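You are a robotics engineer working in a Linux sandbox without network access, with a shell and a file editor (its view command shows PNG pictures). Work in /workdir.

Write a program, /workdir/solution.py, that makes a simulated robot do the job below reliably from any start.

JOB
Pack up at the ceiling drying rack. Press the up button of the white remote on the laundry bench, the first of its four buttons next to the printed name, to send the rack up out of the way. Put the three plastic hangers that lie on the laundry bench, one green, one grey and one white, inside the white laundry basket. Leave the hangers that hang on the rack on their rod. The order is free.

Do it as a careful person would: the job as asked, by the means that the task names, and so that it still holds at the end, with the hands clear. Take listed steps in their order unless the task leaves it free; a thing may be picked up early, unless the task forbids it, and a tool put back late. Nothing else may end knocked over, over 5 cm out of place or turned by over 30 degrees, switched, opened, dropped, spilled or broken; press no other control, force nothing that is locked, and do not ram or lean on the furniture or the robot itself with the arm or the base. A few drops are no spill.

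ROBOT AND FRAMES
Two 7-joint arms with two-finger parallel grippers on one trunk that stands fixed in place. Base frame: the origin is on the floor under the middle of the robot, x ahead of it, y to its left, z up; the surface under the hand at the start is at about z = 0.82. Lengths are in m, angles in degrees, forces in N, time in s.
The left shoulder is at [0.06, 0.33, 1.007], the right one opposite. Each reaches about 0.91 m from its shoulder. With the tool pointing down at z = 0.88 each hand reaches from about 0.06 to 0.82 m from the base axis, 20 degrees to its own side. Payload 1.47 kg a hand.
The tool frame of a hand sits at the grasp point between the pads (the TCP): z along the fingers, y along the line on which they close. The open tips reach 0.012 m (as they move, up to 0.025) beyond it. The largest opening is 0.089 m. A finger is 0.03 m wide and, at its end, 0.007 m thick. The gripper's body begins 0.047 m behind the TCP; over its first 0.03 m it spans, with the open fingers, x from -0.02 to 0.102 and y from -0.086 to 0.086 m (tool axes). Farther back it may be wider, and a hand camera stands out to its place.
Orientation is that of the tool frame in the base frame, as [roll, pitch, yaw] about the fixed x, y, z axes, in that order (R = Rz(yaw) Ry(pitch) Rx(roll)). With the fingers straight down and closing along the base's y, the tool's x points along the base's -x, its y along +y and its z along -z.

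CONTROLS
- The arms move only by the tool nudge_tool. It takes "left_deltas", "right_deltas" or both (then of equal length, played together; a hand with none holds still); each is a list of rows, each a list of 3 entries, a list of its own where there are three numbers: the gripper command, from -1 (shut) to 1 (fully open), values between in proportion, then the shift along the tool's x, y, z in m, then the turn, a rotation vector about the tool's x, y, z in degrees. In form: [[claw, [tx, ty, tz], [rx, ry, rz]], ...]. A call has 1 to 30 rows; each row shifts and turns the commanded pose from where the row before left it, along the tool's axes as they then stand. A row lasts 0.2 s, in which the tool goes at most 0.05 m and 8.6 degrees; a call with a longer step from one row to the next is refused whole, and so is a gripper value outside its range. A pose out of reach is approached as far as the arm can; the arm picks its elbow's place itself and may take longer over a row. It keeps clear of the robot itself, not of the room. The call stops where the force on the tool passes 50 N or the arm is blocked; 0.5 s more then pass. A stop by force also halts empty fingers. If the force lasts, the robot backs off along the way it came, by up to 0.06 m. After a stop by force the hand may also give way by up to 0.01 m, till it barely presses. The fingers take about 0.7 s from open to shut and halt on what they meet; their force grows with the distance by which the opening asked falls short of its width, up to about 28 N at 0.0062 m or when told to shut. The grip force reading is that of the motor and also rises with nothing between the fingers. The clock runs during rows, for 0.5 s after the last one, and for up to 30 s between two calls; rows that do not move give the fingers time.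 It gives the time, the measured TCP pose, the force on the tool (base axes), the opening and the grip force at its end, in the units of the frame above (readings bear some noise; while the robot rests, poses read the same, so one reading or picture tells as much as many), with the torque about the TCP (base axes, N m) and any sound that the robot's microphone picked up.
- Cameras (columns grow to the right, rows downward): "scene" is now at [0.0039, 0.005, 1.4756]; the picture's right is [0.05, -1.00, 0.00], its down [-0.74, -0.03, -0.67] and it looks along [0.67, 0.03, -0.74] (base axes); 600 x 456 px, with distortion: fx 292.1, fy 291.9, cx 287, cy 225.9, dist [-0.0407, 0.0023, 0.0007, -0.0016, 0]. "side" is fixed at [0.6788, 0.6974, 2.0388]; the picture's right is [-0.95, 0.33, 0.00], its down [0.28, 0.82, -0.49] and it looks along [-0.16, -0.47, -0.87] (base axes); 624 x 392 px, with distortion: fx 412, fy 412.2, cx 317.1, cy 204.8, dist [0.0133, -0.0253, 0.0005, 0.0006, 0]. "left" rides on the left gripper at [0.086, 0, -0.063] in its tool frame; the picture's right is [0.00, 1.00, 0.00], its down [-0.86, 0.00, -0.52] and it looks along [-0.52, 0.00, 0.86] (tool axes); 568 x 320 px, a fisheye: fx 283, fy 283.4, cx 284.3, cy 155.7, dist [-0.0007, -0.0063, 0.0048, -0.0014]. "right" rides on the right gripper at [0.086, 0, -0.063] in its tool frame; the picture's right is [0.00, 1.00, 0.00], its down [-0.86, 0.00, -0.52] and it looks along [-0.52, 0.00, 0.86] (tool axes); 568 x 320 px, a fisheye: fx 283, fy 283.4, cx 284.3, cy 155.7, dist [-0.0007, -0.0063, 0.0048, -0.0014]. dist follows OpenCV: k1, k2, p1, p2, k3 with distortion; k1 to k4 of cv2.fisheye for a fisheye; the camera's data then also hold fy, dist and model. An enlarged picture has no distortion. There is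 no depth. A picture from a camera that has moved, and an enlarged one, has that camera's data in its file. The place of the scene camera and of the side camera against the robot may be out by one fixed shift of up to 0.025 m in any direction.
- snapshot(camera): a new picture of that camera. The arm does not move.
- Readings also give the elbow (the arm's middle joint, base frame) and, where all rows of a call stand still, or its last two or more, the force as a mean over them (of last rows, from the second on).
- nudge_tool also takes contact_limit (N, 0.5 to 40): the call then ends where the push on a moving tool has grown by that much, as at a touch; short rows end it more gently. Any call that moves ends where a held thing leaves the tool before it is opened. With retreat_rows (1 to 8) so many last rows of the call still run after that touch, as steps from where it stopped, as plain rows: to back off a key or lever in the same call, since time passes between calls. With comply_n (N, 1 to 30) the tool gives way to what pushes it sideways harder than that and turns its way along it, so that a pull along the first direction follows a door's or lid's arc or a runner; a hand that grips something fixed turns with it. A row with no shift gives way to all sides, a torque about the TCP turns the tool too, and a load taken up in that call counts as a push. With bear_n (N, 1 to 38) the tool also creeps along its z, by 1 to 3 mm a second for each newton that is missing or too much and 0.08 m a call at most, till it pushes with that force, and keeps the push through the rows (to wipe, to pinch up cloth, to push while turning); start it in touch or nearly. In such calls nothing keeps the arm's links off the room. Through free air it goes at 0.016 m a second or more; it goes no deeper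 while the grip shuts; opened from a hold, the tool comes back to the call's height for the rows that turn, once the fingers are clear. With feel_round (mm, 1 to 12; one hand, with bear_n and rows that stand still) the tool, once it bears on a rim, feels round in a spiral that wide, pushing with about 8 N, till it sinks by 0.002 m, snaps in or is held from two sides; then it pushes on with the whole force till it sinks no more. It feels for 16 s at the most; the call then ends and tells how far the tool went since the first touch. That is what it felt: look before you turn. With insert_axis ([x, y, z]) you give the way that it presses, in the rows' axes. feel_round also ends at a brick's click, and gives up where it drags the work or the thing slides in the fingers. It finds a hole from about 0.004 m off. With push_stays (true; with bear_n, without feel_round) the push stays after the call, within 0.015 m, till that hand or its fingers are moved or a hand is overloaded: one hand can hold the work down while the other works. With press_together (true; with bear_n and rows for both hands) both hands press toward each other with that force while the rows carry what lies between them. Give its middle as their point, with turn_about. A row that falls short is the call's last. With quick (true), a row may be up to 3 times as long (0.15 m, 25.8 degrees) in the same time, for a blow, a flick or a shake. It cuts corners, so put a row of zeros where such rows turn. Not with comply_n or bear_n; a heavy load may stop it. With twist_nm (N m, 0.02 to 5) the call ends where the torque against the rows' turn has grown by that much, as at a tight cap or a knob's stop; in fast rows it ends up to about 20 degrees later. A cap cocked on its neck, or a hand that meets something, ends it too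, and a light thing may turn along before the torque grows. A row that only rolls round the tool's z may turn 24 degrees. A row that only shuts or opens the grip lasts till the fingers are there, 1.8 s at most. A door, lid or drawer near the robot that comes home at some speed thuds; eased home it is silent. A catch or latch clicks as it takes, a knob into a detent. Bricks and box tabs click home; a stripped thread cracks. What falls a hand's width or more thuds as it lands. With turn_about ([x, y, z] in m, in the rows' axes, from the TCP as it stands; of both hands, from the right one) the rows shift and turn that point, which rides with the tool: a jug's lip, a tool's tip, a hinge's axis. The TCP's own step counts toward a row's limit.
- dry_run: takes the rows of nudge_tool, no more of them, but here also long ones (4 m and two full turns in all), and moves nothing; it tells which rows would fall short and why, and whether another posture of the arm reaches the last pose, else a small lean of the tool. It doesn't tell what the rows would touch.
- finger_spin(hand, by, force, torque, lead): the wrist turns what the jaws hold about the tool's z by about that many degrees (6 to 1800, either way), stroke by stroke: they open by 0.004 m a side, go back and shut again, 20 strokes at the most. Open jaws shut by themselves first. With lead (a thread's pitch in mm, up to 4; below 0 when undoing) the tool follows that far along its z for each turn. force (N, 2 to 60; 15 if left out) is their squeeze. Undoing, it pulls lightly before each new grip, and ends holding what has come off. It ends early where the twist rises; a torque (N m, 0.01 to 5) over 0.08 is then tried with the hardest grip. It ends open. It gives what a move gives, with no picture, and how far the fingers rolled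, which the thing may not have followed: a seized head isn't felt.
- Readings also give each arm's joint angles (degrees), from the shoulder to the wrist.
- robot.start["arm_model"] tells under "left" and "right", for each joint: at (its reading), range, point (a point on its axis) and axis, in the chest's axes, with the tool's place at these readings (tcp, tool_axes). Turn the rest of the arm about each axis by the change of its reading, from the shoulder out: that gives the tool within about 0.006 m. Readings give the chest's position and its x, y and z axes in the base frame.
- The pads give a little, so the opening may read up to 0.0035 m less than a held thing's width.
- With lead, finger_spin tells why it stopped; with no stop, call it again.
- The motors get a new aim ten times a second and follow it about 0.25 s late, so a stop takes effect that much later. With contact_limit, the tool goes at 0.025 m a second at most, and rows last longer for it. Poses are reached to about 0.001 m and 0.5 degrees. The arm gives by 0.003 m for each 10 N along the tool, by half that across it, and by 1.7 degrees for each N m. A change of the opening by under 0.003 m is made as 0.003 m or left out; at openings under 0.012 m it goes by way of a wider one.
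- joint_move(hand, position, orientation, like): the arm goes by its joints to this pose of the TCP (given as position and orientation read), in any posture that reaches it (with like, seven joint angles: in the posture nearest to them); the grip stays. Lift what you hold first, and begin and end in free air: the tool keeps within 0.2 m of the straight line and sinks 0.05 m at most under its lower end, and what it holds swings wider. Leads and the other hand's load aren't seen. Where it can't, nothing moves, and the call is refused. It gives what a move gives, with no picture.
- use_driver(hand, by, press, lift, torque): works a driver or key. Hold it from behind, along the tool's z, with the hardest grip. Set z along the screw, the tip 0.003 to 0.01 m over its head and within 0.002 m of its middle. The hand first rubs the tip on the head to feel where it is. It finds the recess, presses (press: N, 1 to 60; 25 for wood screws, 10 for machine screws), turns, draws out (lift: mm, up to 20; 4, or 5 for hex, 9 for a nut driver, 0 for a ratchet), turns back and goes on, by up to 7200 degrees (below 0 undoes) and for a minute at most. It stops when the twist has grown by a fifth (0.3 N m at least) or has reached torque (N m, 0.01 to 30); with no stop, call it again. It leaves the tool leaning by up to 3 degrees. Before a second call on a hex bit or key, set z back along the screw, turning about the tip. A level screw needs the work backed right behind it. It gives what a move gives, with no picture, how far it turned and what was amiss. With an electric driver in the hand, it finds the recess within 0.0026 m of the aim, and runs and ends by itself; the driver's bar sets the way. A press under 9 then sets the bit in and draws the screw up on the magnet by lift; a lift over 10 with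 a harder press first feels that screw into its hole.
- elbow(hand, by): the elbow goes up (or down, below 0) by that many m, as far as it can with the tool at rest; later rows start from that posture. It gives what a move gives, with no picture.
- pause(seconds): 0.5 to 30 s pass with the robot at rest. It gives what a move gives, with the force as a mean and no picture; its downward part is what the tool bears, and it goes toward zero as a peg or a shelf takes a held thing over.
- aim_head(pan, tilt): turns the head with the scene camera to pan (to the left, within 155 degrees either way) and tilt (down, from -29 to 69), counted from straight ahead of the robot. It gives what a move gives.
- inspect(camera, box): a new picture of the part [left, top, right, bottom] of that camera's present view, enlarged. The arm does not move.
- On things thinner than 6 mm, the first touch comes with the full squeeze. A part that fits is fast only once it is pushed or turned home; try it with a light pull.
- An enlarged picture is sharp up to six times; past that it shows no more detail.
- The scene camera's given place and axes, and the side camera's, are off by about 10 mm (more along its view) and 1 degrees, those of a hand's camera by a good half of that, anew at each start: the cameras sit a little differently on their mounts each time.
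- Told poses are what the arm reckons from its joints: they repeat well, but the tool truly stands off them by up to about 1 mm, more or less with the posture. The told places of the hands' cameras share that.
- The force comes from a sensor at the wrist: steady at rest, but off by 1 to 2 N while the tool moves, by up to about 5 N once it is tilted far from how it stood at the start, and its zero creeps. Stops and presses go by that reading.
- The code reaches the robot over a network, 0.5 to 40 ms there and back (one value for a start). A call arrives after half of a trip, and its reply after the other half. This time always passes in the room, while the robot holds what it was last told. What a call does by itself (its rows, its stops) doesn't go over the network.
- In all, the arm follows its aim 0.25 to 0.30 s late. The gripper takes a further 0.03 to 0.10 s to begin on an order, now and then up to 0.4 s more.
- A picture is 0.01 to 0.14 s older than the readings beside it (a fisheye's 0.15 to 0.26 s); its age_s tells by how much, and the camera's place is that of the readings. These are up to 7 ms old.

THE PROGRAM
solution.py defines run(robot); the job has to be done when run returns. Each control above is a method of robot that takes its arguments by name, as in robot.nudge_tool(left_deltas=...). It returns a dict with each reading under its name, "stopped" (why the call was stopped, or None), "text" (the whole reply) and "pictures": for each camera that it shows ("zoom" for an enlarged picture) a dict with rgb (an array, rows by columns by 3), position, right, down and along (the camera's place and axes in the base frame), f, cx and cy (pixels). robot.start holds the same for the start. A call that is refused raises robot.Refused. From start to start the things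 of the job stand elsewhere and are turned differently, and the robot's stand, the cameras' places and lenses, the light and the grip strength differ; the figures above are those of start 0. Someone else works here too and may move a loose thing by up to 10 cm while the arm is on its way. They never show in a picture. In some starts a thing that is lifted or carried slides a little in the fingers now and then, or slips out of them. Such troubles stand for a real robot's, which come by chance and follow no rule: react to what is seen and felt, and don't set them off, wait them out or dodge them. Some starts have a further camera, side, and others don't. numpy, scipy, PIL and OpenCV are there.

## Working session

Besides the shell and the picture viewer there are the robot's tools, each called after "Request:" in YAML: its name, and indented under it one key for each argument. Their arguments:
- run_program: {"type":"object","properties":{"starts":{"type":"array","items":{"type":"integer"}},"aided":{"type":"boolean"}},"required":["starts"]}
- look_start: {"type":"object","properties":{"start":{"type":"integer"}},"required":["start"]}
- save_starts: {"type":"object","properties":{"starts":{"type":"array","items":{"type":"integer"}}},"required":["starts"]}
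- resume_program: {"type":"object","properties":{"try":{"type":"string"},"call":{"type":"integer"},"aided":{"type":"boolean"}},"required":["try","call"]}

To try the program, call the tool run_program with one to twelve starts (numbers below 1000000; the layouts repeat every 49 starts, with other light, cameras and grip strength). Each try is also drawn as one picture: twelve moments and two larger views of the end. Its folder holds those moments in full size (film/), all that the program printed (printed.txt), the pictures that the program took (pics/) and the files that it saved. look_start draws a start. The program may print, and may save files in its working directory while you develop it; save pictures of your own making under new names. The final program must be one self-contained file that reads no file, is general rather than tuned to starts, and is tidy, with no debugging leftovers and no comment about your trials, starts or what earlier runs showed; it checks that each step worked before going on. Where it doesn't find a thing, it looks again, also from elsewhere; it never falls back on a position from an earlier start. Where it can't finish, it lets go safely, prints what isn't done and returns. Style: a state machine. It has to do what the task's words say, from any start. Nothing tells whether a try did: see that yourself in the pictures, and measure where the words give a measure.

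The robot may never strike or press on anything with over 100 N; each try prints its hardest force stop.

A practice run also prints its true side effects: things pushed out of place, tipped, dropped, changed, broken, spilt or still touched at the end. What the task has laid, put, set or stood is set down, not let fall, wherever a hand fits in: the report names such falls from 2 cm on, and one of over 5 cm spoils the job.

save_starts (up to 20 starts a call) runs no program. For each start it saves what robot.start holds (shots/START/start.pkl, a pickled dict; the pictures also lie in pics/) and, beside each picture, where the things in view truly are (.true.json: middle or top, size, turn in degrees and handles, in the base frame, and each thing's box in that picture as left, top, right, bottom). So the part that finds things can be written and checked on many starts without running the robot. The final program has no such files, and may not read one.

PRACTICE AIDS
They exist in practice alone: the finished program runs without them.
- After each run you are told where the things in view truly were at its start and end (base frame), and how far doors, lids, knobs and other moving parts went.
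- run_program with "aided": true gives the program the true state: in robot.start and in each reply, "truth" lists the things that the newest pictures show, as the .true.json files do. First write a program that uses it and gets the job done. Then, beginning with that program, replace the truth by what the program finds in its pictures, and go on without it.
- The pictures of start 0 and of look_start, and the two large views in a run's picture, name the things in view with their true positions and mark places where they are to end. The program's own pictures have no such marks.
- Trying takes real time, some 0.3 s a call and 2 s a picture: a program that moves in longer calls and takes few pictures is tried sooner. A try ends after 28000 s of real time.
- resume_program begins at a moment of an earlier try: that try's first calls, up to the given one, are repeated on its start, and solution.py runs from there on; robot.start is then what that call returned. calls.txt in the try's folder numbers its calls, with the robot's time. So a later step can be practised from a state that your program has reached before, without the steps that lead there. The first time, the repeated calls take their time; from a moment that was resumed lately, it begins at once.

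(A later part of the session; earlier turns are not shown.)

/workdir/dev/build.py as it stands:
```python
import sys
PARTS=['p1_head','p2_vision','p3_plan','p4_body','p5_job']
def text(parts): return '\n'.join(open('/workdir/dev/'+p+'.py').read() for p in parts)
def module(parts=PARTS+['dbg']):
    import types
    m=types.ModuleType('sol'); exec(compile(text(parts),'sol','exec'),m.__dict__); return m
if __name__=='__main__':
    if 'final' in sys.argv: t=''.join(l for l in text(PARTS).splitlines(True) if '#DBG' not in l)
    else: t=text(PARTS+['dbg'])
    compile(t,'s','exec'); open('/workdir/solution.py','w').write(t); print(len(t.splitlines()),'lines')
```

View /workdir/runs/011_start0/film.png

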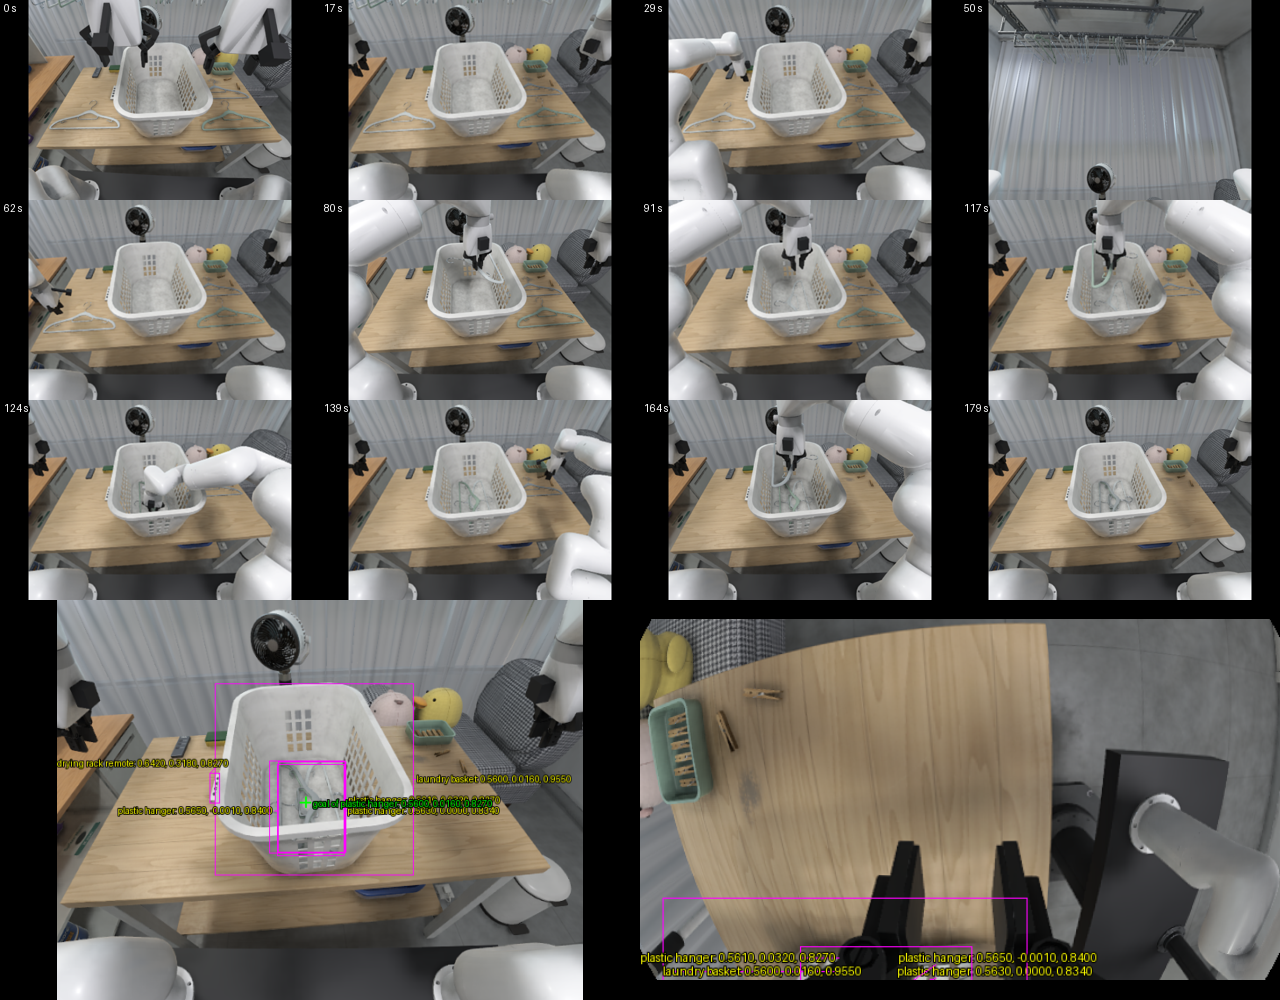

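```bash
cd /workdir/dev; python build.py; cut -c1-260 /workdir/runs/011_start0/dbg.txt; grep DROP /workdir/runs/012*/dbg.txt | cut -c15-330
```

```text
1024 lines
012_start10/dbg.txt:   DROP right 18 / 21 level 0.055 [([0.471, -0.396, 0.828], -170.0, 90, [0.819, 0.837]), ([0.632, -0.426, 0.823], -94.0, 90, [0.82, 0.826]), ([0.493, 0.436, 0.823], -94.0, 90, [0.82, 0.826])]
012_start10/dbg.txt:   DROP right 15 / 20 level 0.146 [([0.251, -0.365, 0.823], -138.0, 90, [0.82, 0.826]), ([0.596, -0.337, 0.823], 167.0, 90, [0.82, 0.826]), ([0.493, 0.436, 0.823], -94.0, 90, [0.82, 0.826])]
012_start10/dbg.txt:   DROP left 9 / 18 level 0.166 [([0.251, -0.365, 0.823], -138.0, 90, [0.82, 0.826]), ([0.596, -0.337, 0.823], 167.0, 90, [0.82, 0.826]), ([0.317, 0.405, 0.843], -2.0, 91, [0.737, 0.949])]
012_start10/dbg.txt:   DROP right 6 / 10 level 0.075 [([0.35, -0.239, 0.828], -154.0, 89, [0.82, 0.837]), ([0.596, -0.337, 0.823], 167.0, 90, [0.82, 0.826]), ([0.314, 0.413, 0.841], 1.0, 92, [0.733, 0.949])]
012_start10/dbg.txt:   DROP right 4 / 9 level 0.112 [([0.17, -0.286, 0.788], -126.0, 114, [0.666, 0.909]), ([0.553, -0.305, 0.823], 173.0, 90, [0.82, 0.826]), ([0.309, 0.422, 0.838], 5.0, 94, [0.727, 0.948])]
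012_start10/dbg.txt:   DROP right 0 / 8 level 0.173 [([0.173, -0.29, 0.787], -129.0, 114, [0.667, 0.908]), ([0.533, -0.36, 0.823], 170.0, 90, [0.82, 0.826]), ([0.296, 0.439, 0.83], 13.0, 97, [0.716, 0.944])]
012_start10/dbg.txt:   DROP right 7 / 8 level -0.022 [([0.174, -0.293, 0.787], -131.0, 114, [0.667, 0.906]), ([0.504, 0.031, 0.827], -174.0, 90, [0.824, 0.83]), ([0.265, 0.473, 0.811], 29.0, 104, [0.693, 0.928])]
012_start12/dbg.txt:   DROP left 11 / 21 level 0.182 [([0.486, -0.451, 0.823], -90.0, 90, [0.82, 0.826]), ([0.716, -0.44, 0.823], -90.0, 90, [0.82, 0.826]), ([0.499, 0.299, 0.823], -18.0, 90, [0.82, 0.826])]
012_start12/dbg.txt:   DROP right 8 / 20 level 0.192 [([0.585, -0.398, 0.83], -136.0, 88, [0.82, 0.839]), ([0.716, -0.442, 0.823], -90.0, 90, [0.82, 0.826]), ([0.499, 0.299, 0.823], -18.0, 90, [0.82, 0.826])]
012_start12/dbg.txt:   DROP right 14 / 14 level -0.067 [([0.594, 0.006, 0.827], 170.0, 90, [0.824, 0.83]), ([0.716, -0.442, 0.823], -90.0, 90, [0.82, 0.826]), ([0.499, 0.299, 0.823], -18.0, 90, [0.82, 0.826])]
012_start12/dbg.txt:   DROP left 6 / 11 level 0.124 [([0.594, 0.006, 0.827], 170.0, 90, [0.824, 0.83]), ([0.716, -0.442, 0.823], -90.0, 90, [0.82, 0.826]), ([0.542, 0.275, 0.823], -1.0, 90, [0.82, 0.826])]
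012_start12/dbg.txt:   DROP left 7 / 8 level -0.014 [([0.594, 0.006, 0.827], 170.0, 90, [0.824, 0.83]), ([0.716, -0.442, 0.823], -90.0, 90, [0.82, 0.826]), ([0.612, -0.053, 0.834], -2.0, 89, [0.828, 0.84])]
012_start12/dbg.txt:   DROP right 8 / 20 level 0.190 [([0.594, 0.006, 0.827], 170.0, 90, [0.824, 0.83]), ([0.659, -0.469, 0.823], -168.0, 90, [0.82, 0.826]), ([0.612, -0.053, 0.834], -2.0, 89, [0.828, 0.84])]
012_start12/dbg.txt:   DROP right 6 / 11 level 0.132 [([0.594, 0.006, 0.827], 170.0, 90, [0.824, 0.83]), ([0.623, -0.327, 0.823], 179.0, 90, [0.82, 0.826]), ([0.612, -0.053, 0.834], -2.0, 89, [0.828, 0.84])]
012_start13/dbg.txt:   DROP right 20 / 20 level -0.066 [([0.498, 0.029, 0.827], 172.0, 90, [0.824, 0.83]), ([0.614, -0.426, 0.823], -95.0, 90, [0.82, 0.826]), ([0.486, 0.438, 0.823], -95.0, 90, [0.82, 0.826])]
012_start13/dbg.txt:   DROP left 15 / 18 level 0.044 [([0.498, 0.029, 0.827], 172.0, 90, [0.824, 0.83]), ([0.614, -0.426, 0.823], -95.0, 90, [0.82, 0.826]), ([0.421, 0.215, 1.093], -5.0, 90, [1.09, 1.096])]
012_start13/dbg.txt:   DROP right 12 / 21 level 0.179 [([0.498, 0.029, 0.827], 172.0, 90, [0.824, 0.83]), ([0.608, -0.358, 0.823], -169.0, 90, [0.82, 0.826]), ([0.421, 0.215, 1.093], -5.0, 90, [1.09, 1.096])]
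012_start13/dbg.txt:   DROP right 5 / 9 level 0.076 [([0.498, 0.03, 0.827], 172.0, 90, [0.824, 0.83]), ([0.58, -0.352, 0.823], -178.0, 90, [0.82, 0.826]), ([0.42, 0.215, 1.093], -4.0, 90, [1.09, 1.096])]
012_start13/dbg.txt:   DROP right 1 / 7 level 0.177 [([0.498, 0.03, 0.827], 172.0, 90, [0.824, 0.83]), ([0.562, -0.348, 0.823], 178.0, 90, [0.82, 0.826]), ([0.42, 0.215, 1.093], -4.0, 90, [1.09, 1.096])]
012_start13/dbg.txt:   DROP right 5 / 7 level 0.027 [([0.498, 0.03, 0.827], 172.0, 90, [0.824, 0.83]), ([0.534, -0.388, 0.823], 160.0, 90, [0.82, 0.826]), ([0.42, 0.215, 1.093], -4.0, 90, [1.09, 1.096])]
012_start13/dbg.txt:   DROP right 9 / 10 level -0.017 [([0.498, 0.03, 0.827], 172.0, 90, [0.824, 0.83]), ([0.527, 0.024, 0.833], 165.0, 90, [0.83, 0.836]), ([0.42, 0.215, 1.093], -4.0, 90, [1.09, 1.096])]
012_start14/dbg.txt:   DROP right 1 / 20 level 0.260 [([0.477, -0.43, 0.823], -88.0, 90, [0.82, 0.826]), ([0.676, -0.427, 0.825], -91.0, 92, [0.818, 0.831]), ([0.474, 0.431, 0.823], -88.0, 90, [0.82, 0.826])]
012_start14/dbg.txt:   DROP left 14 / 21 level 0.164 [([0.477, -0.43, 0.823], -88.0, 90, [0.82, 0.826]), ([0.676, -0.427, 0.825], -91.0, 92, [0.818, 0.831]), ([0.547, 0.359, 0.834], 0.0, 92, [0.814, 0.855])]
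012_start14/dbg.txt:   DROP left 6 / 8 level 0.010 [([0.477, -0.43, 0.823], -88.0, 90, [0.82, 0.826]), ([0.676, -0.427, 0.825], -91.0, 92, [0.818, 0.831]), ([0.573, 0.001, 0.827], 4.0, 90, [0.824, 0.83])]
012_start14/dbg.txt:   DROP right 18 / 19 level -0.020 [([0.477, -0.43, 0.823], -88.0, 90, [0.82, 0.826]), ([0.572, 0.043, 0.834], -163.0, 89, [0.828, 0.839]), ([0.572, 0.003, 0.827], 3.0, 90, [0.824, 0.83])]
012_start14/dbg.txt:   DROP right 19 / 20 level -0.018 [([0.576, 0.027, 0.84], -172.0, 89, [0.834, 0.845]), ([0.573, 0.043, 0.834], -163.0, 89, [0.828, 0.839]), ([0.572, 0.003, 0.827], 3.0, 90, [0.824, 0.83])]
012_start15/dbg.txt:   DROP right 17 / 20 level 0.064 [([0.517, -0.382, 0.828], -179.0, 90, [0.819, 0.836]), ([0.679, -0.44, 0.823], -95.0, 90, [0.82, 0.826]), ([0.552, 0.424, 0.823], -95.0, 90, [0.82, 0.826])]
012_start15/dbg.txt:   DROP left 9 / 18 level 0.169 [([0.517, -0.382, 0.828], -179.0, 90, [0.819, 0.836]), ([0.679, -0.44, 0.823], -95.0, 90, [0.82, 0.826]), ([-0.187, 0.668, 0.003], 21.0, 90, [0.0, 0.006])]
012_start15/dbg.txt:   DROP right 1 / 20 level 0.257 [([0.274, -0.331, 0.823], -162.0, 90, [0.82, 0.826]), ([0.663, -0.437, 0.823], -105.0, 90, [0.82, 0.826]), ([-0.187, 0.668, 0.003], 21.0, 90, [0.0, 0.006])]
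012_start15/dbg.txt:   DROP right 13 / 19 level 0.158 [([0.274, -0.331, 0.823], -162.0, 90, [0.82, 0.826]), ([0.61, -0.346, 0.823], 175.0, 90, [0.82, 0.826]), ([-0.187, 0.668, 0.003], 21.0, 90, [0.0, 0.006])]
012_start15/dbg.txt:   DROP right 0 / 8 level 0.173 [([0.274, -0.331, 0.823], -162.0, 90, [0.82, 0.826]), ([0.6, -0.356, 0.823], 172.0, 90, [0.82, 0.826]), ([-0.187, 0.668, 0.003], 21.0, 90, [0.0, 0.006])]
012_start15/dbg.txt:   DROP right 2 / 8 level 0.177 [([0.274, -0.331, 0.823], -162.0, 90, [0.82, 0.826]), ([0.591, -0.365, 0.823], 169.0, 90, [0.82, 0.826]), ([-0.187, 0.668, 0.003], 21.0, 90, [0.0, 0.006])]
012_start15/dbg.txt:   DROP right 6 / 7 level 0.001 [([0.274, -0.332, 0.823], -162.0, 90, [0.82, 0.826]), ([0.521, 0.034, 0.827], 178.0, 90, [0.824, 0.83]), ([-0.187, 0.668, 0.003], 21.0, 90, [0.0, 0.006])]
012_start7/dbg.txt:   DROP left 8 / 21 level 0.200 [([0.426, -0.427, 0.823], -95.0, 90, [0.82, 0.826]), ([0.656, -0.438, 0.823], -95.0, 90, [0.82, 0.826]), ([0.537, 0.443, 0.828], -31.0, 93, [0.809, 0.847])]
012_start7/dbg.txt:   DROP right 7 / 20 level 0.199 [([0.423, -0.429, 0.823], -96.0, 90, [0.82, 0.826]), ([0.517, -0.392, 0.827], -129.0, 91, [0.818, 0.837]), ([0.537, 0.443, 0.828], -31.0, 93, [0.809, 0.847])]
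012_start7/dbg.txt:   DROP right 4 / 21 level 0.235 [([0.46, -0.433, 0.829], -116.0, 90, [0.826, 0.832]), ([0.532, -0.39, 0.823], -129.0, 90, [0.82, 0.826]), ([0.537, 0.443, 0.828], -31.0, 93, [0.809, 0.847])]
012_start7/dbg.txt:   DROP right 13 / 16 level 0.050 [([0.477, -0.22, 1.093], 179.0, 90, [1.09, 1.096]), ([0.532, -0.39, 0.823], -129.0, 90, [0.82, 0.826]), ([0.537, 0.443, 0.828], -31.0, 93, [0.809, 0.847])]
012_start7/dbg.txt:   DROP right 1 / 16 level 0.278 [([0.477, -0.22, 1.093], 179.0, 90, [1.09, 1.096]), ([0.511, -0.486, 0.823], -134.0, 90, [0.82, 0.826]), ([0.537, 0.443, 0.828], -31.0, 93, [0.809, 0.847])]
012_start7/dbg.txt:   DROP right 11 / 16 level 0.143 [([0.57, -0.046, 0.827], -165.0, 90, [0.824, 0.83]), ([0.617, -0.44, 0.826], -111.0, 92, [0.813, 0.838]), ([0.537, 0.443, 0.828], -31.0, 93, [0.809, 0.847])]
012_start7/dbg.txt:   DROP left 7 / 13 level 0.154 [([0.57, -0.046, 0.827], -165.0, 90, [0.824, 0.83]), ([0.617, -0.44, 0.826], -111.0, 92, [0.813, 0.838]), ([0.552, 0.324, 0.834], -11.0, 89, [0.82, 0.849])]cut: /workdir/runs/011_start0/dbg.txt: No such file or directory
```

Request:
run_program:
  starts: [2,3,5,6,9,11,16,17,18,19,20,22]
  aided: true

```text
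start 2: the program ran to its end; ended at 171 s after 82 calls; force stops 0; side effects: none; picture: runs/013_start2/film.png
truly, at the start (base frame, m): rack up button middle [0.698, 0.318, 0.836], slid to -0.0 (shut 0.0, open 0.002); plastic hanger middle [0.428, -0.409, 0.823], turned -93.0 degrees; laundry basket middle [0.555, 0.015, 0.955], turned 176.0 degrees; plastic hanger middle [0.658, -0.409, 0.823], turned -93.0 degrees; plastic hanger middle [0.497, 0.449, 0.823], turned -93.0 degrees
truly, at the end (base frame, m): rack up button middle [0.698, 0.318, 0.836], slid to -0.0 (shut 0.0, open 0.002); plastic hanger middle [0.552, 0.001, 0.834], turned 175.0 degrees; laundry basket middle [0.555, 0.015, 0.955], turned 176.0 degrees; plastic hanger middle [0.552, 0.001, 0.84], turned 176.0 degrees; plastic hanger middle [0.555, 0.029, 0.827], turned -2.0 degrees; rack light button middle [0.623, 0.321, 0.836], slid to -0.0 (shut 0.0, open 0.002); rack down button middle [0.648, 0.32, 0.836], slid to -0.0 (shut 0.0, open 0.002); peg jaw middle [0.668, -0.582, 0.825], turned to -0.0 degrees (shut 0.0, open 16.0); clothes peg middle [0.661, -0.588, 0.825], turned -18.0 degrees; rack stop button middle [0.673, 0.319, 0.836], slid to -0.0 (shut 0.0, open 0.002); drying rack remote middle [0.663, 0.311, 0.827], turned -93.0 degrees
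truly, parts that move: rack up button slides from 0 (shut) to 2 (open) mm: -0 at the start, -0 to 1.2 on the way, -0 at the end; rack light button slides from 0 (shut) to 2 (open) mm: -0 at the start, -0 to -0 on the way, -0 at the end; rack down button slides from 0 (shut) to 2 (open) mm: -0 at the start, -0 to -0 on the way, -0 at the end; rack stop button slides from 0 (shut) to 2 (open) mm: -0 at the start, -0 to -0 on the way, -0 at the end; peg jaw turns from 0 (shut) to 16 (open) degrees: -0 at the start, -0 to -0 on the way, -0 at the end; fan swing button slides from 0 (shut) to 2 (open) mm: -0 at the start, -0 to -0 on the way, -0 at the end; fan speed button slides from 0 (shut) to 2 (open) mm: -0 at the start, -0 to -0 on the way, -0 at the end; fan remote power button slides from 0 (shut) to 2 (open) mm: -0 at the start, -0 to -0 on the way, -0 at the end
rack True packed 3

start 3: the program ran to its end; ended at 283 s after 160 calls; force stops 0; side effects: none; picture: runs/013_start3/film.png
truly, at the start (base frame, m): plastic hanger middle [0.445, -0.41, 0.823], turned -89.0 degrees; laundry basket middle [0.664, 0.035, 0.955], turned -2.0 degrees; plastic hanger middle [0.675, -0.398, 0.823], turned -89.0 degrees; plastic hanger middle [0.467, 0.45, 0.823], turned -89.0 degrees
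truly, at the end (base frame, m): rack up button middle [0.675, 0.33, 0.836], slid to -0.0 (shut 0.0, open 0.002); plastic hanger middle [0.663, 0.032, 0.834], turned 176.0 degrees; laundry basket middle [0.665, 0.046, 0.955], turned -2.0 degrees; plastic hanger middle [0.666, 0.058, 0.839], turned 178.0 degrees; plastic hanger middle [0.663, 0.061, 0.827], turned -1.0 degrees; rack light button middle [0.6, 0.33, 0.836], slid to -0.0 (shut 0.0, open 0.002); rack down button middle [0.625, 0.33, 0.836], slid to -0.0 (shut 0.0, open 0.002); rack stop button middle [0.65, 0.33, 0.836], slid to -0.0 (shut 0.0, open 0.002); drying rack remote middle [0.641, 0.322, 0.827], turned -90.0 degrees; peg jaw middle [0.694, -0.57, 0.825], turned to -0.0 degrees (shut 0.0, open 16.0); clothes peg middle [0.688, -0.576, 0.825], turned -14.0 degrees
truly, parts that move: peg jaw turns from 0 (shut) to 16 (open) degrees: -0 at the start, -0 to -0 on the way, -0 at the end; rack up button slides from 0 (shut) to 2 (open) mm: -0 at the start, -0 to 0.7 on the way, -0 at the end; rack light button slides from 0 (shut) to 2 (open) mm: -0 at the start, -0 to -0 on the way, -0 at the end; rack down button slides from 0 (shut) to 2 (open) mm: -0 at the start, -0 to -0 on the way, -0 at the end; rack stop button slides from 0 (shut) to 2 (open) mm: -0 at the start, -0 to -0 on the way, -0 at the end; fan swing button slides from 0 (shut) to 2 (open) mm: -0 at the start, -0 to -0 on the way, -0 at the end; fan speed button slides from 0 (shut) to 2 (open) mm: -0 at the start, -0 to -0 on the way, -0 at the end; fan remote power button slides from 0 (shut) to 2 (open) mm: -0 at the start, -0 to -0 on the way, -0 at the end
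rack True packed 3

start 5: the program ran to its end; ended at 170 s after 81 calls; force stops 0; side effects: none; picture: runs/013_start5/film.png
truly, at the start (base frame, m): rack up button middle [0.666, 0.398, 0.836], slid to -0.0 (shut 0.0, open 0.002); plastic hanger middle [0.505, -0.36, 0.823], turned -84.0 degrees; laundry basket middle [0.647, 0.09, 0.955], turned 9.0 degrees; plastic hanger middle [0.733, -0.327, 0.823], turned -84.0 degrees; plastic hanger middle [0.448, 0.499, 0.823], turned -84.0 degrees
truly, at the end (base frame, m): rack up button middle [0.667, 0.398, 0.836], slid to -0.0 (shut 0.0, open 0.002); plastic hanger middle [0.646, 0.073, 0.834], turned -172.0 degrees; laundry basket middle [0.647, 0.09, 0.955], turned 9.0 degrees; plastic hanger middle [0.647, 0.073, 0.84], turned -172.0 degrees; plastic hanger middle [0.643, 0.101, 0.827], turned 10.0 degrees; rack light button middle [0.592, 0.391, 0.836], slid to -0.0 (shut 0.0, open 0.002); rack down button middle [0.617, 0.393, 0.836], slid to -0.0 (shut 0.0, open 0.002); rack stop button middle [0.642, 0.396, 0.836], slid to -0.0 (shut 0.0, open 0.002); drying rack remote middle [0.634, 0.387, 0.827], turned -84.0 degrees
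truly, parts that move: rack up button slides from 0 (shut) to 2 (open) mm: -0 at the start, -0 to 1.1 on the way, -0 at the end; rack light button slides from 0 (shut) to 2 (open) mm: -0 at the start, -0 to -0 on the way, -0 at the end; rack down button slides from 0 (shut) to 2 (open) mm: -0 at the start, -0 to -0 on the way, -0 at the end; rack stop button slides from 0 (shut) to 2 (open) mm: -0 at the start, -0 to -0 on the way, -0 at the end; fan swing button slides from 0 (shut) to 2 (open) mm: -0 at the start, -0 to -0 on the way, -0 at the end; fan speed button slides from 0 (shut) to 2 (open) mm: -0 at the start, -0 to -0 on the way, -0 at the end; fan remote power button slides from 0 (shut) to 2 (open) mm: -0 at the start, -0 to -0 on the way, -0 at the end; peg jaw turns from 0 (shut) to 16 (open) degrees: -0 at the start, -0 to -0 on the way, -0 at the end
rack True packed 3

start 6: the program ran to its end; ended at 173 s after 82 calls; force stops 0; side effects: none; picture: runs/013_start6/film.png
truly, at the start (base frame, m): plastic hanger middle [0.511, -0.4, 0.823], turned -87.0 degrees; laundry basket middle [0.619, 0.045, 0.955], turned 3.0 degrees; plastic hanger middle [0.741, -0.378, 0.823], turned -87.0 degrees; plastic hanger middle [0.498, 0.461, 0.823], turned -87.0 degrees
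truly, at the end (base frame, m): rack up button middle [0.71, 0.349, 0.836], slid to -0.0 (shut 0.0, open 0.002); plastic hanger middle [0.614, 0.03, 0.84], turned -178.0 degrees; laundry basket middle [0.619, 0.045, 0.955], turned 3.0 degrees; plastic hanger middle [0.614, 0.029, 0.834], turned -178.0 degrees; plastic hanger middle [0.614, 0.058, 0.827], turned 5.0 degrees; rack light button middle [0.635, 0.346, 0.836], slid to -0.0 (shut 0.0, open 0.002); rack down button middle [0.66, 0.347, 0.836], slid to -0.0 (shut 0.0, open 0.002); rack stop button middle [0.685, 0.348, 0.836], slid to -0.0 (shut 0.0, open 0.002); drying rack remote middle [0.677, 0.34, 0.827], turned -87.0 degrees
truly, parts that move: rack up button slides from 0 (shut) to 2 (open) mm: -0 at the start, -0 to -0 on the way, -0 at the end; rack light button slides from 0 (shut) to 2 (open) mm: -0 at the start, -0 to -0 on the way, -0 at the end; rack down button slides from 0 (shut) to 2 (open) mm: -0 at the start, -0 to -0 on the way, -0 at the end; rack stop button slides from 0 (shut) to 2 (open) mm: -0 at the start, -0 to -0 on the way, -0 at the end; fan swing button slides from 0 (shut) to 2 (open) mm: -0 at the start, -0 to -0 on the way, -0 at the end; fan speed button slides from 0 (shut) to 2 (open) mm: -0 at the start, -0 to -0 on the way, -0 at the end; fan remote power button slides from 0 (shut) to 2 (open) mm: -0 at the start, -0 to -0 on the way, -0 at the end; peg jaw turns from 0 (shut) to 16 (open) degrees: -0 at the start, -0 to -0 on the way, -0 at the end
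rack True packed 3

start 9: the program ran to its end; ended at 173 s after 80 calls; force stops 0; side effects: none; picture: runs/013_start9/film.png
truly, at the start (base frame, m): plastic hanger middle [0.472, -0.353, 0.823], turned -84.0 degrees; laundry basket middle [0.565, 0.011, 0.955], turned -157.0 degrees; plastic hanger middle [0.703, -0.326, 0.823], turned -84.0 degrees; plastic hanger middle [0.41, 0.506, 0.823], turned -84.0 degrees
truly, at the end (base frame, m): rack up button middle [0.629, 0.406, 0.836], slid to -0.0 (shut 0.0, open 0.002); plastic hanger middle [0.573, -0.003, 0.834], turned -158.0 degrees; laundry basket middle [0.565, 0.011, 0.955], turned -157.0 degrees; plastic hanger middle [0.574, -0.002, 0.84], turned -158.0 degrees; plastic hanger middle [0.562, 0.025, 0.827], turned 25.0 degrees; rack light button middle [0.554, 0.398, 0.836], slid to -0.0 (shut 0.0, open 0.002); rack down button middle [0.579, 0.401, 0.836], slid to -0.0 (shut 0.0, open 0.002); rack stop button middle [0.604, 0.404, 0.836], slid to -0.0 (shut 0.0, open 0.002); drying rack remote middle [0.596, 0.395, 0.827], turned -84.0 degrees; clothes peg middle [0.73, -0.494, 0.825], turned -9.0 degrees; peg jaw middle [0.736, -0.488, 0.825], turned to -0.0 degrees (shut 0.0, open 16.0)
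truly, parts that move: peg jaw turns from 0 (shut) to 16 (open) degrees: -0 at the start, -0 to -0 on the way, -0 at the end; rack up button slides from 0 (shut) to 2 (open) mm: -0 at the start, -0 to 1.2 on the way, -0 at the end; rack light button slides from 0 (shut) to 2 (open) mm: -0 at the start, -0 to -0 on the way, -0 at the end; rack down button slides from 0 (shut) to 2 (open) mm: -0 at the start, -0 to -0 on the way, -0 at the end; rack stop button slides from 0 (shut) to 2 (open) mm: -0 at the start, -0 to -0 on the way, -0 at the end; fan swing button slides from 0 (shut) to 2 (open) mm: -0 at the start, -0 to -0 on the way, -0 at the end; fan speed button slides from 0 (shut) to 2 (open) mm: -0 at the start, -0 to -0 on the way, -0 at the end; fan remote power button slides from 0 (shut) to 2 (open) mm: -0 at the start, -0 to -0 on the way, -0 at the end
rack True packed 3

start 11: the program ran to its end; ended at 189 s after 93 calls; force stops 0; side effects: none; picture: runs/013_start11/film.png
truly, at the start (base frame, m): plastic hanger middle [0.399, -0.479, 0.823], turned -94.0 degrees; laundry basket middle [0.569, -0.054, 0.955], turned 174.0 degrees; plastic hanger middle [0.629, -0.486, 0.823], turned -94.0 degrees; plastic hanger middle [0.493, 0.376, 0.823], turned -94.0 degrees
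truly, at the end (base frame, m): rack up button middle [0.691, 0.239, 0.836], slid to -0.0 (shut 0.0, open 0.002); plastic hanger middle [0.566, -0.068, 0.834], turned 173.0 degrees; laundry basket middle [0.569, -0.054, 0.955], turned 174.0 degrees; plastic hanger middle [0.566, -0.068, 0.84], turned 173.0 degrees; plastic hanger middle [0.569, -0.04, 0.827], turned -4.0 degrees; peg jaw middle [0.634, -0.659, 0.825], turned to -0.0 degrees (shut 0.0, open 16.0); rack light button middle [0.616, 0.245, 0.836], slid to -0.0 (shut 0.0, open 0.002); clothes peg middle [0.627, -0.665, 0.825], turned -19.0 degrees; rack down button middle [0.641, 0.243, 0.836], slid to -0.0 (shut 0.0, open 0.002)
truly, parts that move: peg jaw turns from 0 (shut) to 16 (open) degrees: -0 at the start, -0 to -0 on the way, -0 at the end; rack up button slides from 0 (shut) to 2 (open) mm: -0 at the start, -0 to 0.9 on the way, -0 at the end; rack down button slides from 0 (shut) to 2 (open) mm: -0 at the start, -0 to -0 on the way, -0 at the end; rack stop button slides from 0 (shut) to 2 (open) mm: -0 at the start, -0 to -0 on the way, -0 at the end; fan swing button slides from 0 (shut) to 2 (open) mm: -0 at the start, -0 to -0 on the way, -0 at the end; peg jaw turns from 0 (shut) to 16 (open) degrees: -0 at the start, -0 to -0 on the way, -0 at the end; peg jaw turns from 0 (shut) to 16 (open) degrees: -0 at the start, -0 to -0 on the way, -0 at the end; peg jaw turns from 0 (shut) to 16 (open) degrees: -0 at the start, -0 to -0 on the way, -0 at the end
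rack True packed 3

start 16: the program ran to its end; ended at 191 s after 90 calls; force stops 0; side effects: none; picture: runs/013_start16/film.png
truly, at the start (base frame, m): rack up button middle [0.667, 0.291, 0.836], slid to -0.0 (shut 0.0, open 0.002); plastic hanger middle [0.45, -0.453, 0.823], turned -88.0 degrees; laundry basket middle [0.501, -0.022, 0.955], turned 2.0 degrees; plastic hanger middle [0.68, -0.437, 0.823], turned -88.0 degrees; plastic hanger middle [0.457, 0.407, 0.823], turned -88.0 degrees
truly, at the end (base frame, m): rack up button middle [0.667, 0.291, 0.836], slid to -0.0 (shut 0.0, open 0.002); plastic hanger middle [0.503, -0.034, 0.834], turned -177.0 degrees; laundry basket middle [0.501, -0.022, 0.955], turned 2.0 degrees; plastic hanger middle [0.502, -0.035, 0.84], turned -176.0 degrees; plastic hanger middle [0.503, -0.005, 0.827], turned 1.0 degrees; rack light button middle [0.592, 0.289, 0.836], slid to -0.0 (shut 0.0, open 0.002); rack down button middle [0.617, 0.289, 0.836], slid to -0.0 (shut 0.0, open 0.002); rack stop button middle [0.642, 0.29, 0.836], slid to -0.0 (shut 0.0, open 0.002); drying rack remote middle [0.634, 0.282, 0.827], turned -88.0 degrees
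truly, parts that move: rack up button slides from 0 (shut) to 2 (open) mm: -0 at the start, -0 to 0.3 on the way, -0 at the end; rack light button slides from 0 (shut) to 2 (open) mm: -0 at the start, -0 to -0 on the way, -0 at the end; rack down button slides from 0 (shut) to 2 (open) mm: -0 at the start, -0 to -0 on the way, -0 at the end; rack stop button slides from 0 (shut) to 2 (open) mm: -0 at the start, -0 to -0 on the way, -0 at the end; peg jaw turns from 0 (shut) to 16 (open) degrees: -0 at the start, -0 to -0 on the way, -0 at the end; fan swing button slides from 0 (shut) to 2 (open) mm: -0 at the start, -0 to -0 on the way, -0 at the end; fan speed button slides from 0 (shut) to 2 (open) mm: -0 at the start, -0 to -0 on the way, -0 at the end; fan remote power button slides from 0 (shut) to 2 (open) mm: -0 at the start, -0 to -0 on the way, -0 at the end
rack True packed 3

start 17: the program ran to its end; ended at 174 s after 80 calls; force stops 1, the hardest at 50 N; side effects: none; picture: runs/013_start17/film.png
truly, at the start (base frame, m): rack up button middle [0.738, 0.272, 0.836], slid to -0.0 (shut 0.0, open 0.002); plastic hanger middle [0.428, -0.438, 0.823], turned -96.0 degrees; laundry basket middle [0.527, 0.008, 0.955], turned -7.0 degrees; plastic hanger middle [0.658, -0.452, 0.823], turned -96.0 degrees; plastic hanger middle [0.545, 0.414, 0.823], turned -96.0 degrees
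truly, at the end (base frame, m): rack up button middle [0.739, 0.272, 0.836], slid to -0.0 (shut 0.0, open 0.002); plastic hanger middle [0.525, -0.009, 0.84], turned 175.0 degrees; laundry basket middle [0.527, 0.008, 0.955], turned -7.0 degrees; plastic hanger middle [0.526, -0.009, 0.834], turned 175.0 degrees; plastic hanger middle [0.529, 0.019, 0.827], turned -6.0 degrees; peg jaw middle [0.658, -0.625, 0.825], turned to -0.0 degrees (shut 0.0, open 16.0); clothes peg middle [0.651, -0.63, 0.825], turned -21.0 degrees; rack light button middle [0.665, 0.279, 0.836], slid to -0.0 (shut 0.0, open 0.002)
truly, parts that move: rack up button slides from 0 (shut) to 2 (open) mm: -0 at the start, -0 to 0.5 on the way, -0 at the end; rack light button slides from 0 (shut) to 2 (open) mm: -0 at the start, -0 to -0 on the way, -0 at the end; peg jaw turns from 0 (shut) to 16 (open) degrees: -0 at the start, -0 to -0 on the way, -0 at the end; rack stop button slides from 0 (shut) to 2 (open) mm: -0 at the start, -0 to -0 on the way, -0 at the end; rack down button slides from 0 (shut) to 2 (open) mm: -0 at the start, -0 to -0 on the way, -0 at the end; fan swing button slides from 0 (shut) to 2 (open) mm: -0 at the start, -0 to -0 on the way, -0 at the end; fan speed button slides from 0 (shut) to 2 (open) mm: -0 at the start, -0 to -0 on the way, -0 at the end; fan remote power button slides from 0 (shut) to 2 (open) mm: -0 at the start, -0 to -0 on the way, -0 at the end
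rack True packed 3

start 18: the program ran to its end; ended at 174 s after 82 calls; force stops 0; side effects: none; picture: runs/013_start18/film.png
truly, at the start (base frame, m): plastic hanger middle [0.475, -0.424, 0.823], turned -89.0 degrees; laundry basket middle [0.632, 0.028, 0.955], turned 179.0 degrees; plastic hanger middle [0.705, -0.41, 0.823], turned -89.0 degrees; plastic hanger middle [0.49, 0.437, 0.823], turned -89.0 degrees
truly, at the end (base frame, m): rack up button middle [0.699, 0.318, 0.836], slid to -0.0 (shut 0.0, open 0.002); plastic hanger middle [0.63, 0.006, 0.834], turned 178.0 degrees; laundry basket middle [0.632, 0.028, 0.955], turned 179.0 degrees; plastic hanger middle [0.629, 0.007, 0.84], turned 178.0 degrees; plastic hanger middle [0.63, 0.038, 0.827], turned 0.0 degrees; rack light button middle [0.624, 0.317, 0.836], slid to -0.0 (shut 0.0, open 0.002); rack down button middle [0.649, 0.317, 0.836], slid to -0.0 (shut 0.0, open 0.002); rack stop button middle [0.674, 0.318, 0.836], slid to -0.0 (shut 0.0, open 0.002); drying rack remote middle [0.665, 0.309, 0.827], turned -89.0 degrees
truly, parts that move: rack up button slides from 0 (shut) to 2 (open) mm: -0 at the start, -0 to 1.1 on the way, -0 at the end; rack light button slides from 0 (shut) to 2 (open) mm: -0 at the start, -0 to -0 on the way, -0 at the end; rack down button slides from 0 (shut) to 2 (open) mm: -0 at the start, -0 to -0 on the way, -0 at the end; rack stop button slides from 0 (shut) to 2 (open) mm: -0 at the start, -0 to -0 on the way, -0 at the end; fan swing button slides from 0 (shut) to 2 (open) mm: -0 at the start, -0 to -0 on the way, -0 at the end; fan speed button slides from 0 (shut) to 2 (open) mm: -0 at the start, -0 to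 -0 on the way, -0 at the end; fan remote power button slides from 0 (shut) to 2 (open) mm: -0 at the start, -0 to -0 on the way, -0 at the end; peg jaw turns from 0 (shut) to 16 (open) degrees: -0 at the start, -0 to -0 on the way, -0 at the end
rack True packed 3

start 19: the program ran to its end; ended at 172 s after 82 calls; force stops 0; side effects: none; picture: runs/013_start19/film.png
truly, at the start (base frame, m): plastic hanger middle [0.49, -0.439, 0.823], turned -92.0 degrees; laundry basket middle [0.553, -0.023, 0.955], turned -2.0 degrees; plastic hanger middle [0.72, -0.438, 0.823], turned -92.0 degrees; plastic hanger middle [0.554, 0.419, 0.823], turned -92.0 degrees
truly, at the end (base frame, m): rack up button middle [0.755, 0.289, 0.836], slid to -0.0 (shut 0.0, open 0.002); plastic hanger middle [0.55, -0.038, 0.834], turned 178.0 degrees; laundry basket middle [0.553, -0.023, 0.955], turned -2.0 degrees; plastic hanger middle [0.551, -0.037, 0.84], turned 178.0 degrees; plastic hanger middle [0.551, -0.009, 0.827], turned 1.0 degrees; rack light button middle [0.68, 0.292, 0.836], slid to -0.0 (shut 0.0, open 0.002)
truly, parts that move: rack up button slides from 0 (shut) to 2 (open) mm: -0 at the start, -0 to 0.9 on the way, -0 at the end; rack light button slides from 0 (shut) to 2 (open) mm: -0 at the start, -0 to -0 on the way, -0 at the end; rack stop button slides from 0 (shut) to 2 (open) mm: -0 at the start, -0 to -0 on the way, -0 at the end; rack down button slides from 0 (shut) to 2 (open) mm: -0 at the start, -0 to -0 on the way, -0 at the end; fan swing button slides from 0 (shut) to 2 (open) mm: -0 at the start, -0 to -0 on the way, -0 at the end; fan speed button slides from 0 (shut) to 2 (open) mm: -0 at the start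, -0 to -0 on the way, -0 at the end; fan remote power button slides from 0 (shut) to 2 (open) mm: -0 at the start, -0 to -0 on the way, -0 at the end; peg jaw turns from 0 (shut) to 16 (open) degrees: -0 at the start, -0 to -0 on the way, -0 at the end
rack True packed 3

start 20: the program ran to its end; ended at 185 s after 92 calls; force stops 0; side effects: none; picture: runs/013_start20/film.png
truly, at the start (base frame, m): plastic hanger middle [0.509, -0.427, 0.823], turned -92.0 degrees; laundry basket middle [0.557, -0.021, 0.958], turned 28.0 degrees; plastic hanger middle [0.767, -0.457, 0.823], turned -90.0 degrees; plastic hanger middle [0.447, 0.505, 0.823], turned -85.0 degrees
truly, at the end (base frame, m): rack up button middle [0.664, 0.401, 0.836], slid to -0.0 (shut 0.0, open 0.002); plastic hanger middle [0.56, -0.038, 0.834], turned -153.0 degrees; laundry basket middle [0.56, -0.024, 0.955], turned 28.0 degrees; plastic hanger middle [0.563, -0.038, 0.84], turned -151.0 degrees; plastic hanger middle [0.55, -0.008, 0.827], turned 30.0 degrees; rack light button middle [0.589, 0.395, 0.836], slid to -0.0 (shut 0.0, open 0.002); rack down button middle [0.614, 0.397, 0.836], slid to -0.0 (shut 0.0, open 0.002); rack stop button middle [0.639, 0.399, 0.836], slid to -0.0 (shut 0.0, open 0.002); drying rack remote middle [0.63, 0.39, 0.827], turned -85.0 degrees
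truly, parts that move: rack up button slides from 0 (shut) to 2 (open) mm: -0 at the start, -0 to 1.3 on the way, -0 at the end; rack light button slides from 0 (shut) to 2 (open) mm: -0 at the start, -0 to -0 on the way, -0 at the end; rack down button slides from 0 (shut) to 2 (open) mm: -0 at the start, -0 to -0 on the way, -0 at the end; rack stop button slides from 0 (shut) to 2 (open) mm: -0 at the start, -0 to -0 on the way, -0 at the end; fan swing button slides from 0 (shut) to 2 (open) mm: -0 at the start, -0 to -0 on the way, -0 at the end; fan speed button slides from 0 (shut) to 2 (open) mm: -0 at the start, -0 to -0 on the way, -0 at the end; fan remote power button slides from 0 (shut) to 2 (open) mm: -0 at the start, -0 to -0 on the way, -0 at the end; peg jaw turns from 0 (shut) to 16 (open) degrees: -0 at the start, -0 to -0 on the way, -0 at the end
rack True packed 2

start 22: the program ran to its end; ended at 179 s after 83 calls; force stops 0; side effects: none; picture: runs/013_start22/film.png
truly, at the start (base frame, m): plastic hanger middle [0.49, -0.494, 0.823], turned -93.0 degrees; laundry basket middle [0.741, -0.074, 0.955], turned 177.0 degrees; plastic hanger middle [0.72, -0.496, 0.823], turned -93.0 degrees; plastic hanger middle [0.564, 0.363, 0.823], turned -93.0 degrees
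truly, at the end (base frame, m): rack up button middle [0.765, 0.231, 0.836], slid to -0.0 (shut 0.0, open 0.002); plastic hanger middle [0.737, -0.09, 0.833], turned 177.0 degrees; laundry basket middle [0.741, -0.074, 0.955], turned 177.0 degrees; plastic hanger middle [0.738, -0.09, 0.839], turned 177.0 degrees; plastic hanger middle [0.738, -0.09, 0.827], turned 177.0 degrees
truly, parts that move: rack up button slides from 0 (shut) to 2 (open) mm: -0 at the start, -0 to 1 on the way, -0 at the end; rack stop button slides from 0 (shut) to 2 (open) mm: -0 at the start, -0 to -0 on the way, -0 at the end; rack down button slides from 0 (shut) to 2 (open) mm: -0 at the start, -0 to -0 on the way, -0 at the end; rack light button slides from 0 (shut) to 2 (open) mm: -0 at the start, -0 to -0 on the way, -0 at the end; fan swing button slides from 0 (shut) to 2 (open) mm: -0 at the start, -0 to -0 on the way, -0 at the end; fan speed button slides from 0 (shut) to 2 (open) mm: -0 at the start, -0 to -0 on the way, -0 at the end; fan remote power button slides from 0 (shut) to 2 (open) mm: -0 at the start, -0 to -0 on the way, -0 at the end; peg jaw turns from 0 (shut) to 16 (open) degrees: -0 at the start, -0 to -0 on the way, -0 at the end
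rack True packed 3
```

```bash
cd /workdir/runs; grep -H -E "pressed|heard|move ended|LOST|REST" 013_start*/dbg.txt | cut -c5-260
```

```text
start11/dbg.txt:   [25 42.6] heard: click
start11/dbg.txt:   pressed 0.8606 ['heard: click']
start16/dbg.txt:   [25 41.9] heard: click
start16/dbg.txt:   pressed 0.8614 ['heard: click']
start17/dbg.txt:   [15 28.8] heard: click
start17/dbg.txt:   move ended left stopped in row 12 (left hand): the force on the tool passed it [ 0.742  0.274  0.861  1.471 -0.    -0.003] [0.741 0.274 0.847 1.471 0.    0.   ] 
start17/dbg.txt:   pressed 0.8614 ['heard: click']
start18/dbg.txt:   [15 28.6] heard: click
start18/dbg.txt:   pressed 0.8614 ['heard: click']
start19/dbg.txt:   [15 29.3] heard: click
start19/dbg.txt:   pressed 0.8609 ['heard: click']
start2/dbg.txt:   [15 28.8] heard: click
start2/dbg.txt:   pressed 0.8608 ['heard: click']
start20/dbg.txt:   [15 28.7] heard: click
start20/dbg.txt:   pressed 0.8604 ['heard: click']
start20/dbg.txt:   move ended right stopped in row 10 (right hand): the held thing left the tool;  [ 0.466 -0.055  0.89   0.199  0.002 -0.003] [ 0.467 -0.055  0.89   0.198  0.     0.   ] 
start20/dbg.txt:   LOST [ 0.466 -0.055  0.89   0.199  0.002 -0.003] [([0.56, -0.038, 0.834], -153.0, 89, [0.828, 0.839]), ([0.767, -0.457, 0.823], -90.0, 90, [0.82, 0.826]), ([0.55, -0.008, 0.827], 30.0, 90, [0.824, 0.83])]
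start20/dbg.txt:   REST [([0.56, -0.038, 0.834], -153.0, 89, [0.828, 0.839]), ([0.767, -0.457, 0.823], -90.0, 90, [0.82, 0.826]), ([0.55, -0.008, 0.827], 30.0, 90, [0.824, 0.83])]
start22/dbg.txt:   move ended left None [ 0.756  0.24   0.936  1.543  0.009 -0.005] [0.763 0.233 0.933 1.535 0.    0.   ] oint angles: [-13.1, -13.0, 1.8, 99.1, -14.5, 90.9, 77.9]
start22/dbg.txt:   move ended left None [ 0.755  0.238  0.936  1.517  0.009 -0.004] [0.763 0.233 0.933 1.514 0.    0.   ] ngles: [-13.1, -13.0, 1.8, 99.1, -14.5, 90.9, 77.9]
start22/dbg.txt:   [19 38.0] heard: click
start22/dbg.txt:   pressed 0.8602 ['heard: click']
start22/dbg.txt:   move ended left None [ 0.766  0.231  0.9    1.524 -0.002 -0.012] [ 0.767  0.231  0.933  1.524 -0.002 -0.012] 0.0
start3/dbg.txt:   [93 140.4] heard: click
start3/dbg.txt:   pressed 0.8596 ['heard: click']
start5/dbg.txt:   [15 28.1] heard: click
start5/dbg.txt:   pressed 0.8603 ['heard: click']
start6/dbg.txt:   [15 29.0] heard: click
start6/dbg.txt:   pressed 0.8605 ['heard: click']
start9/dbg.txt:   [15 28.3] heard: click
start9/dbg.txt:   pressed 0.8603 ['heard: click']
```

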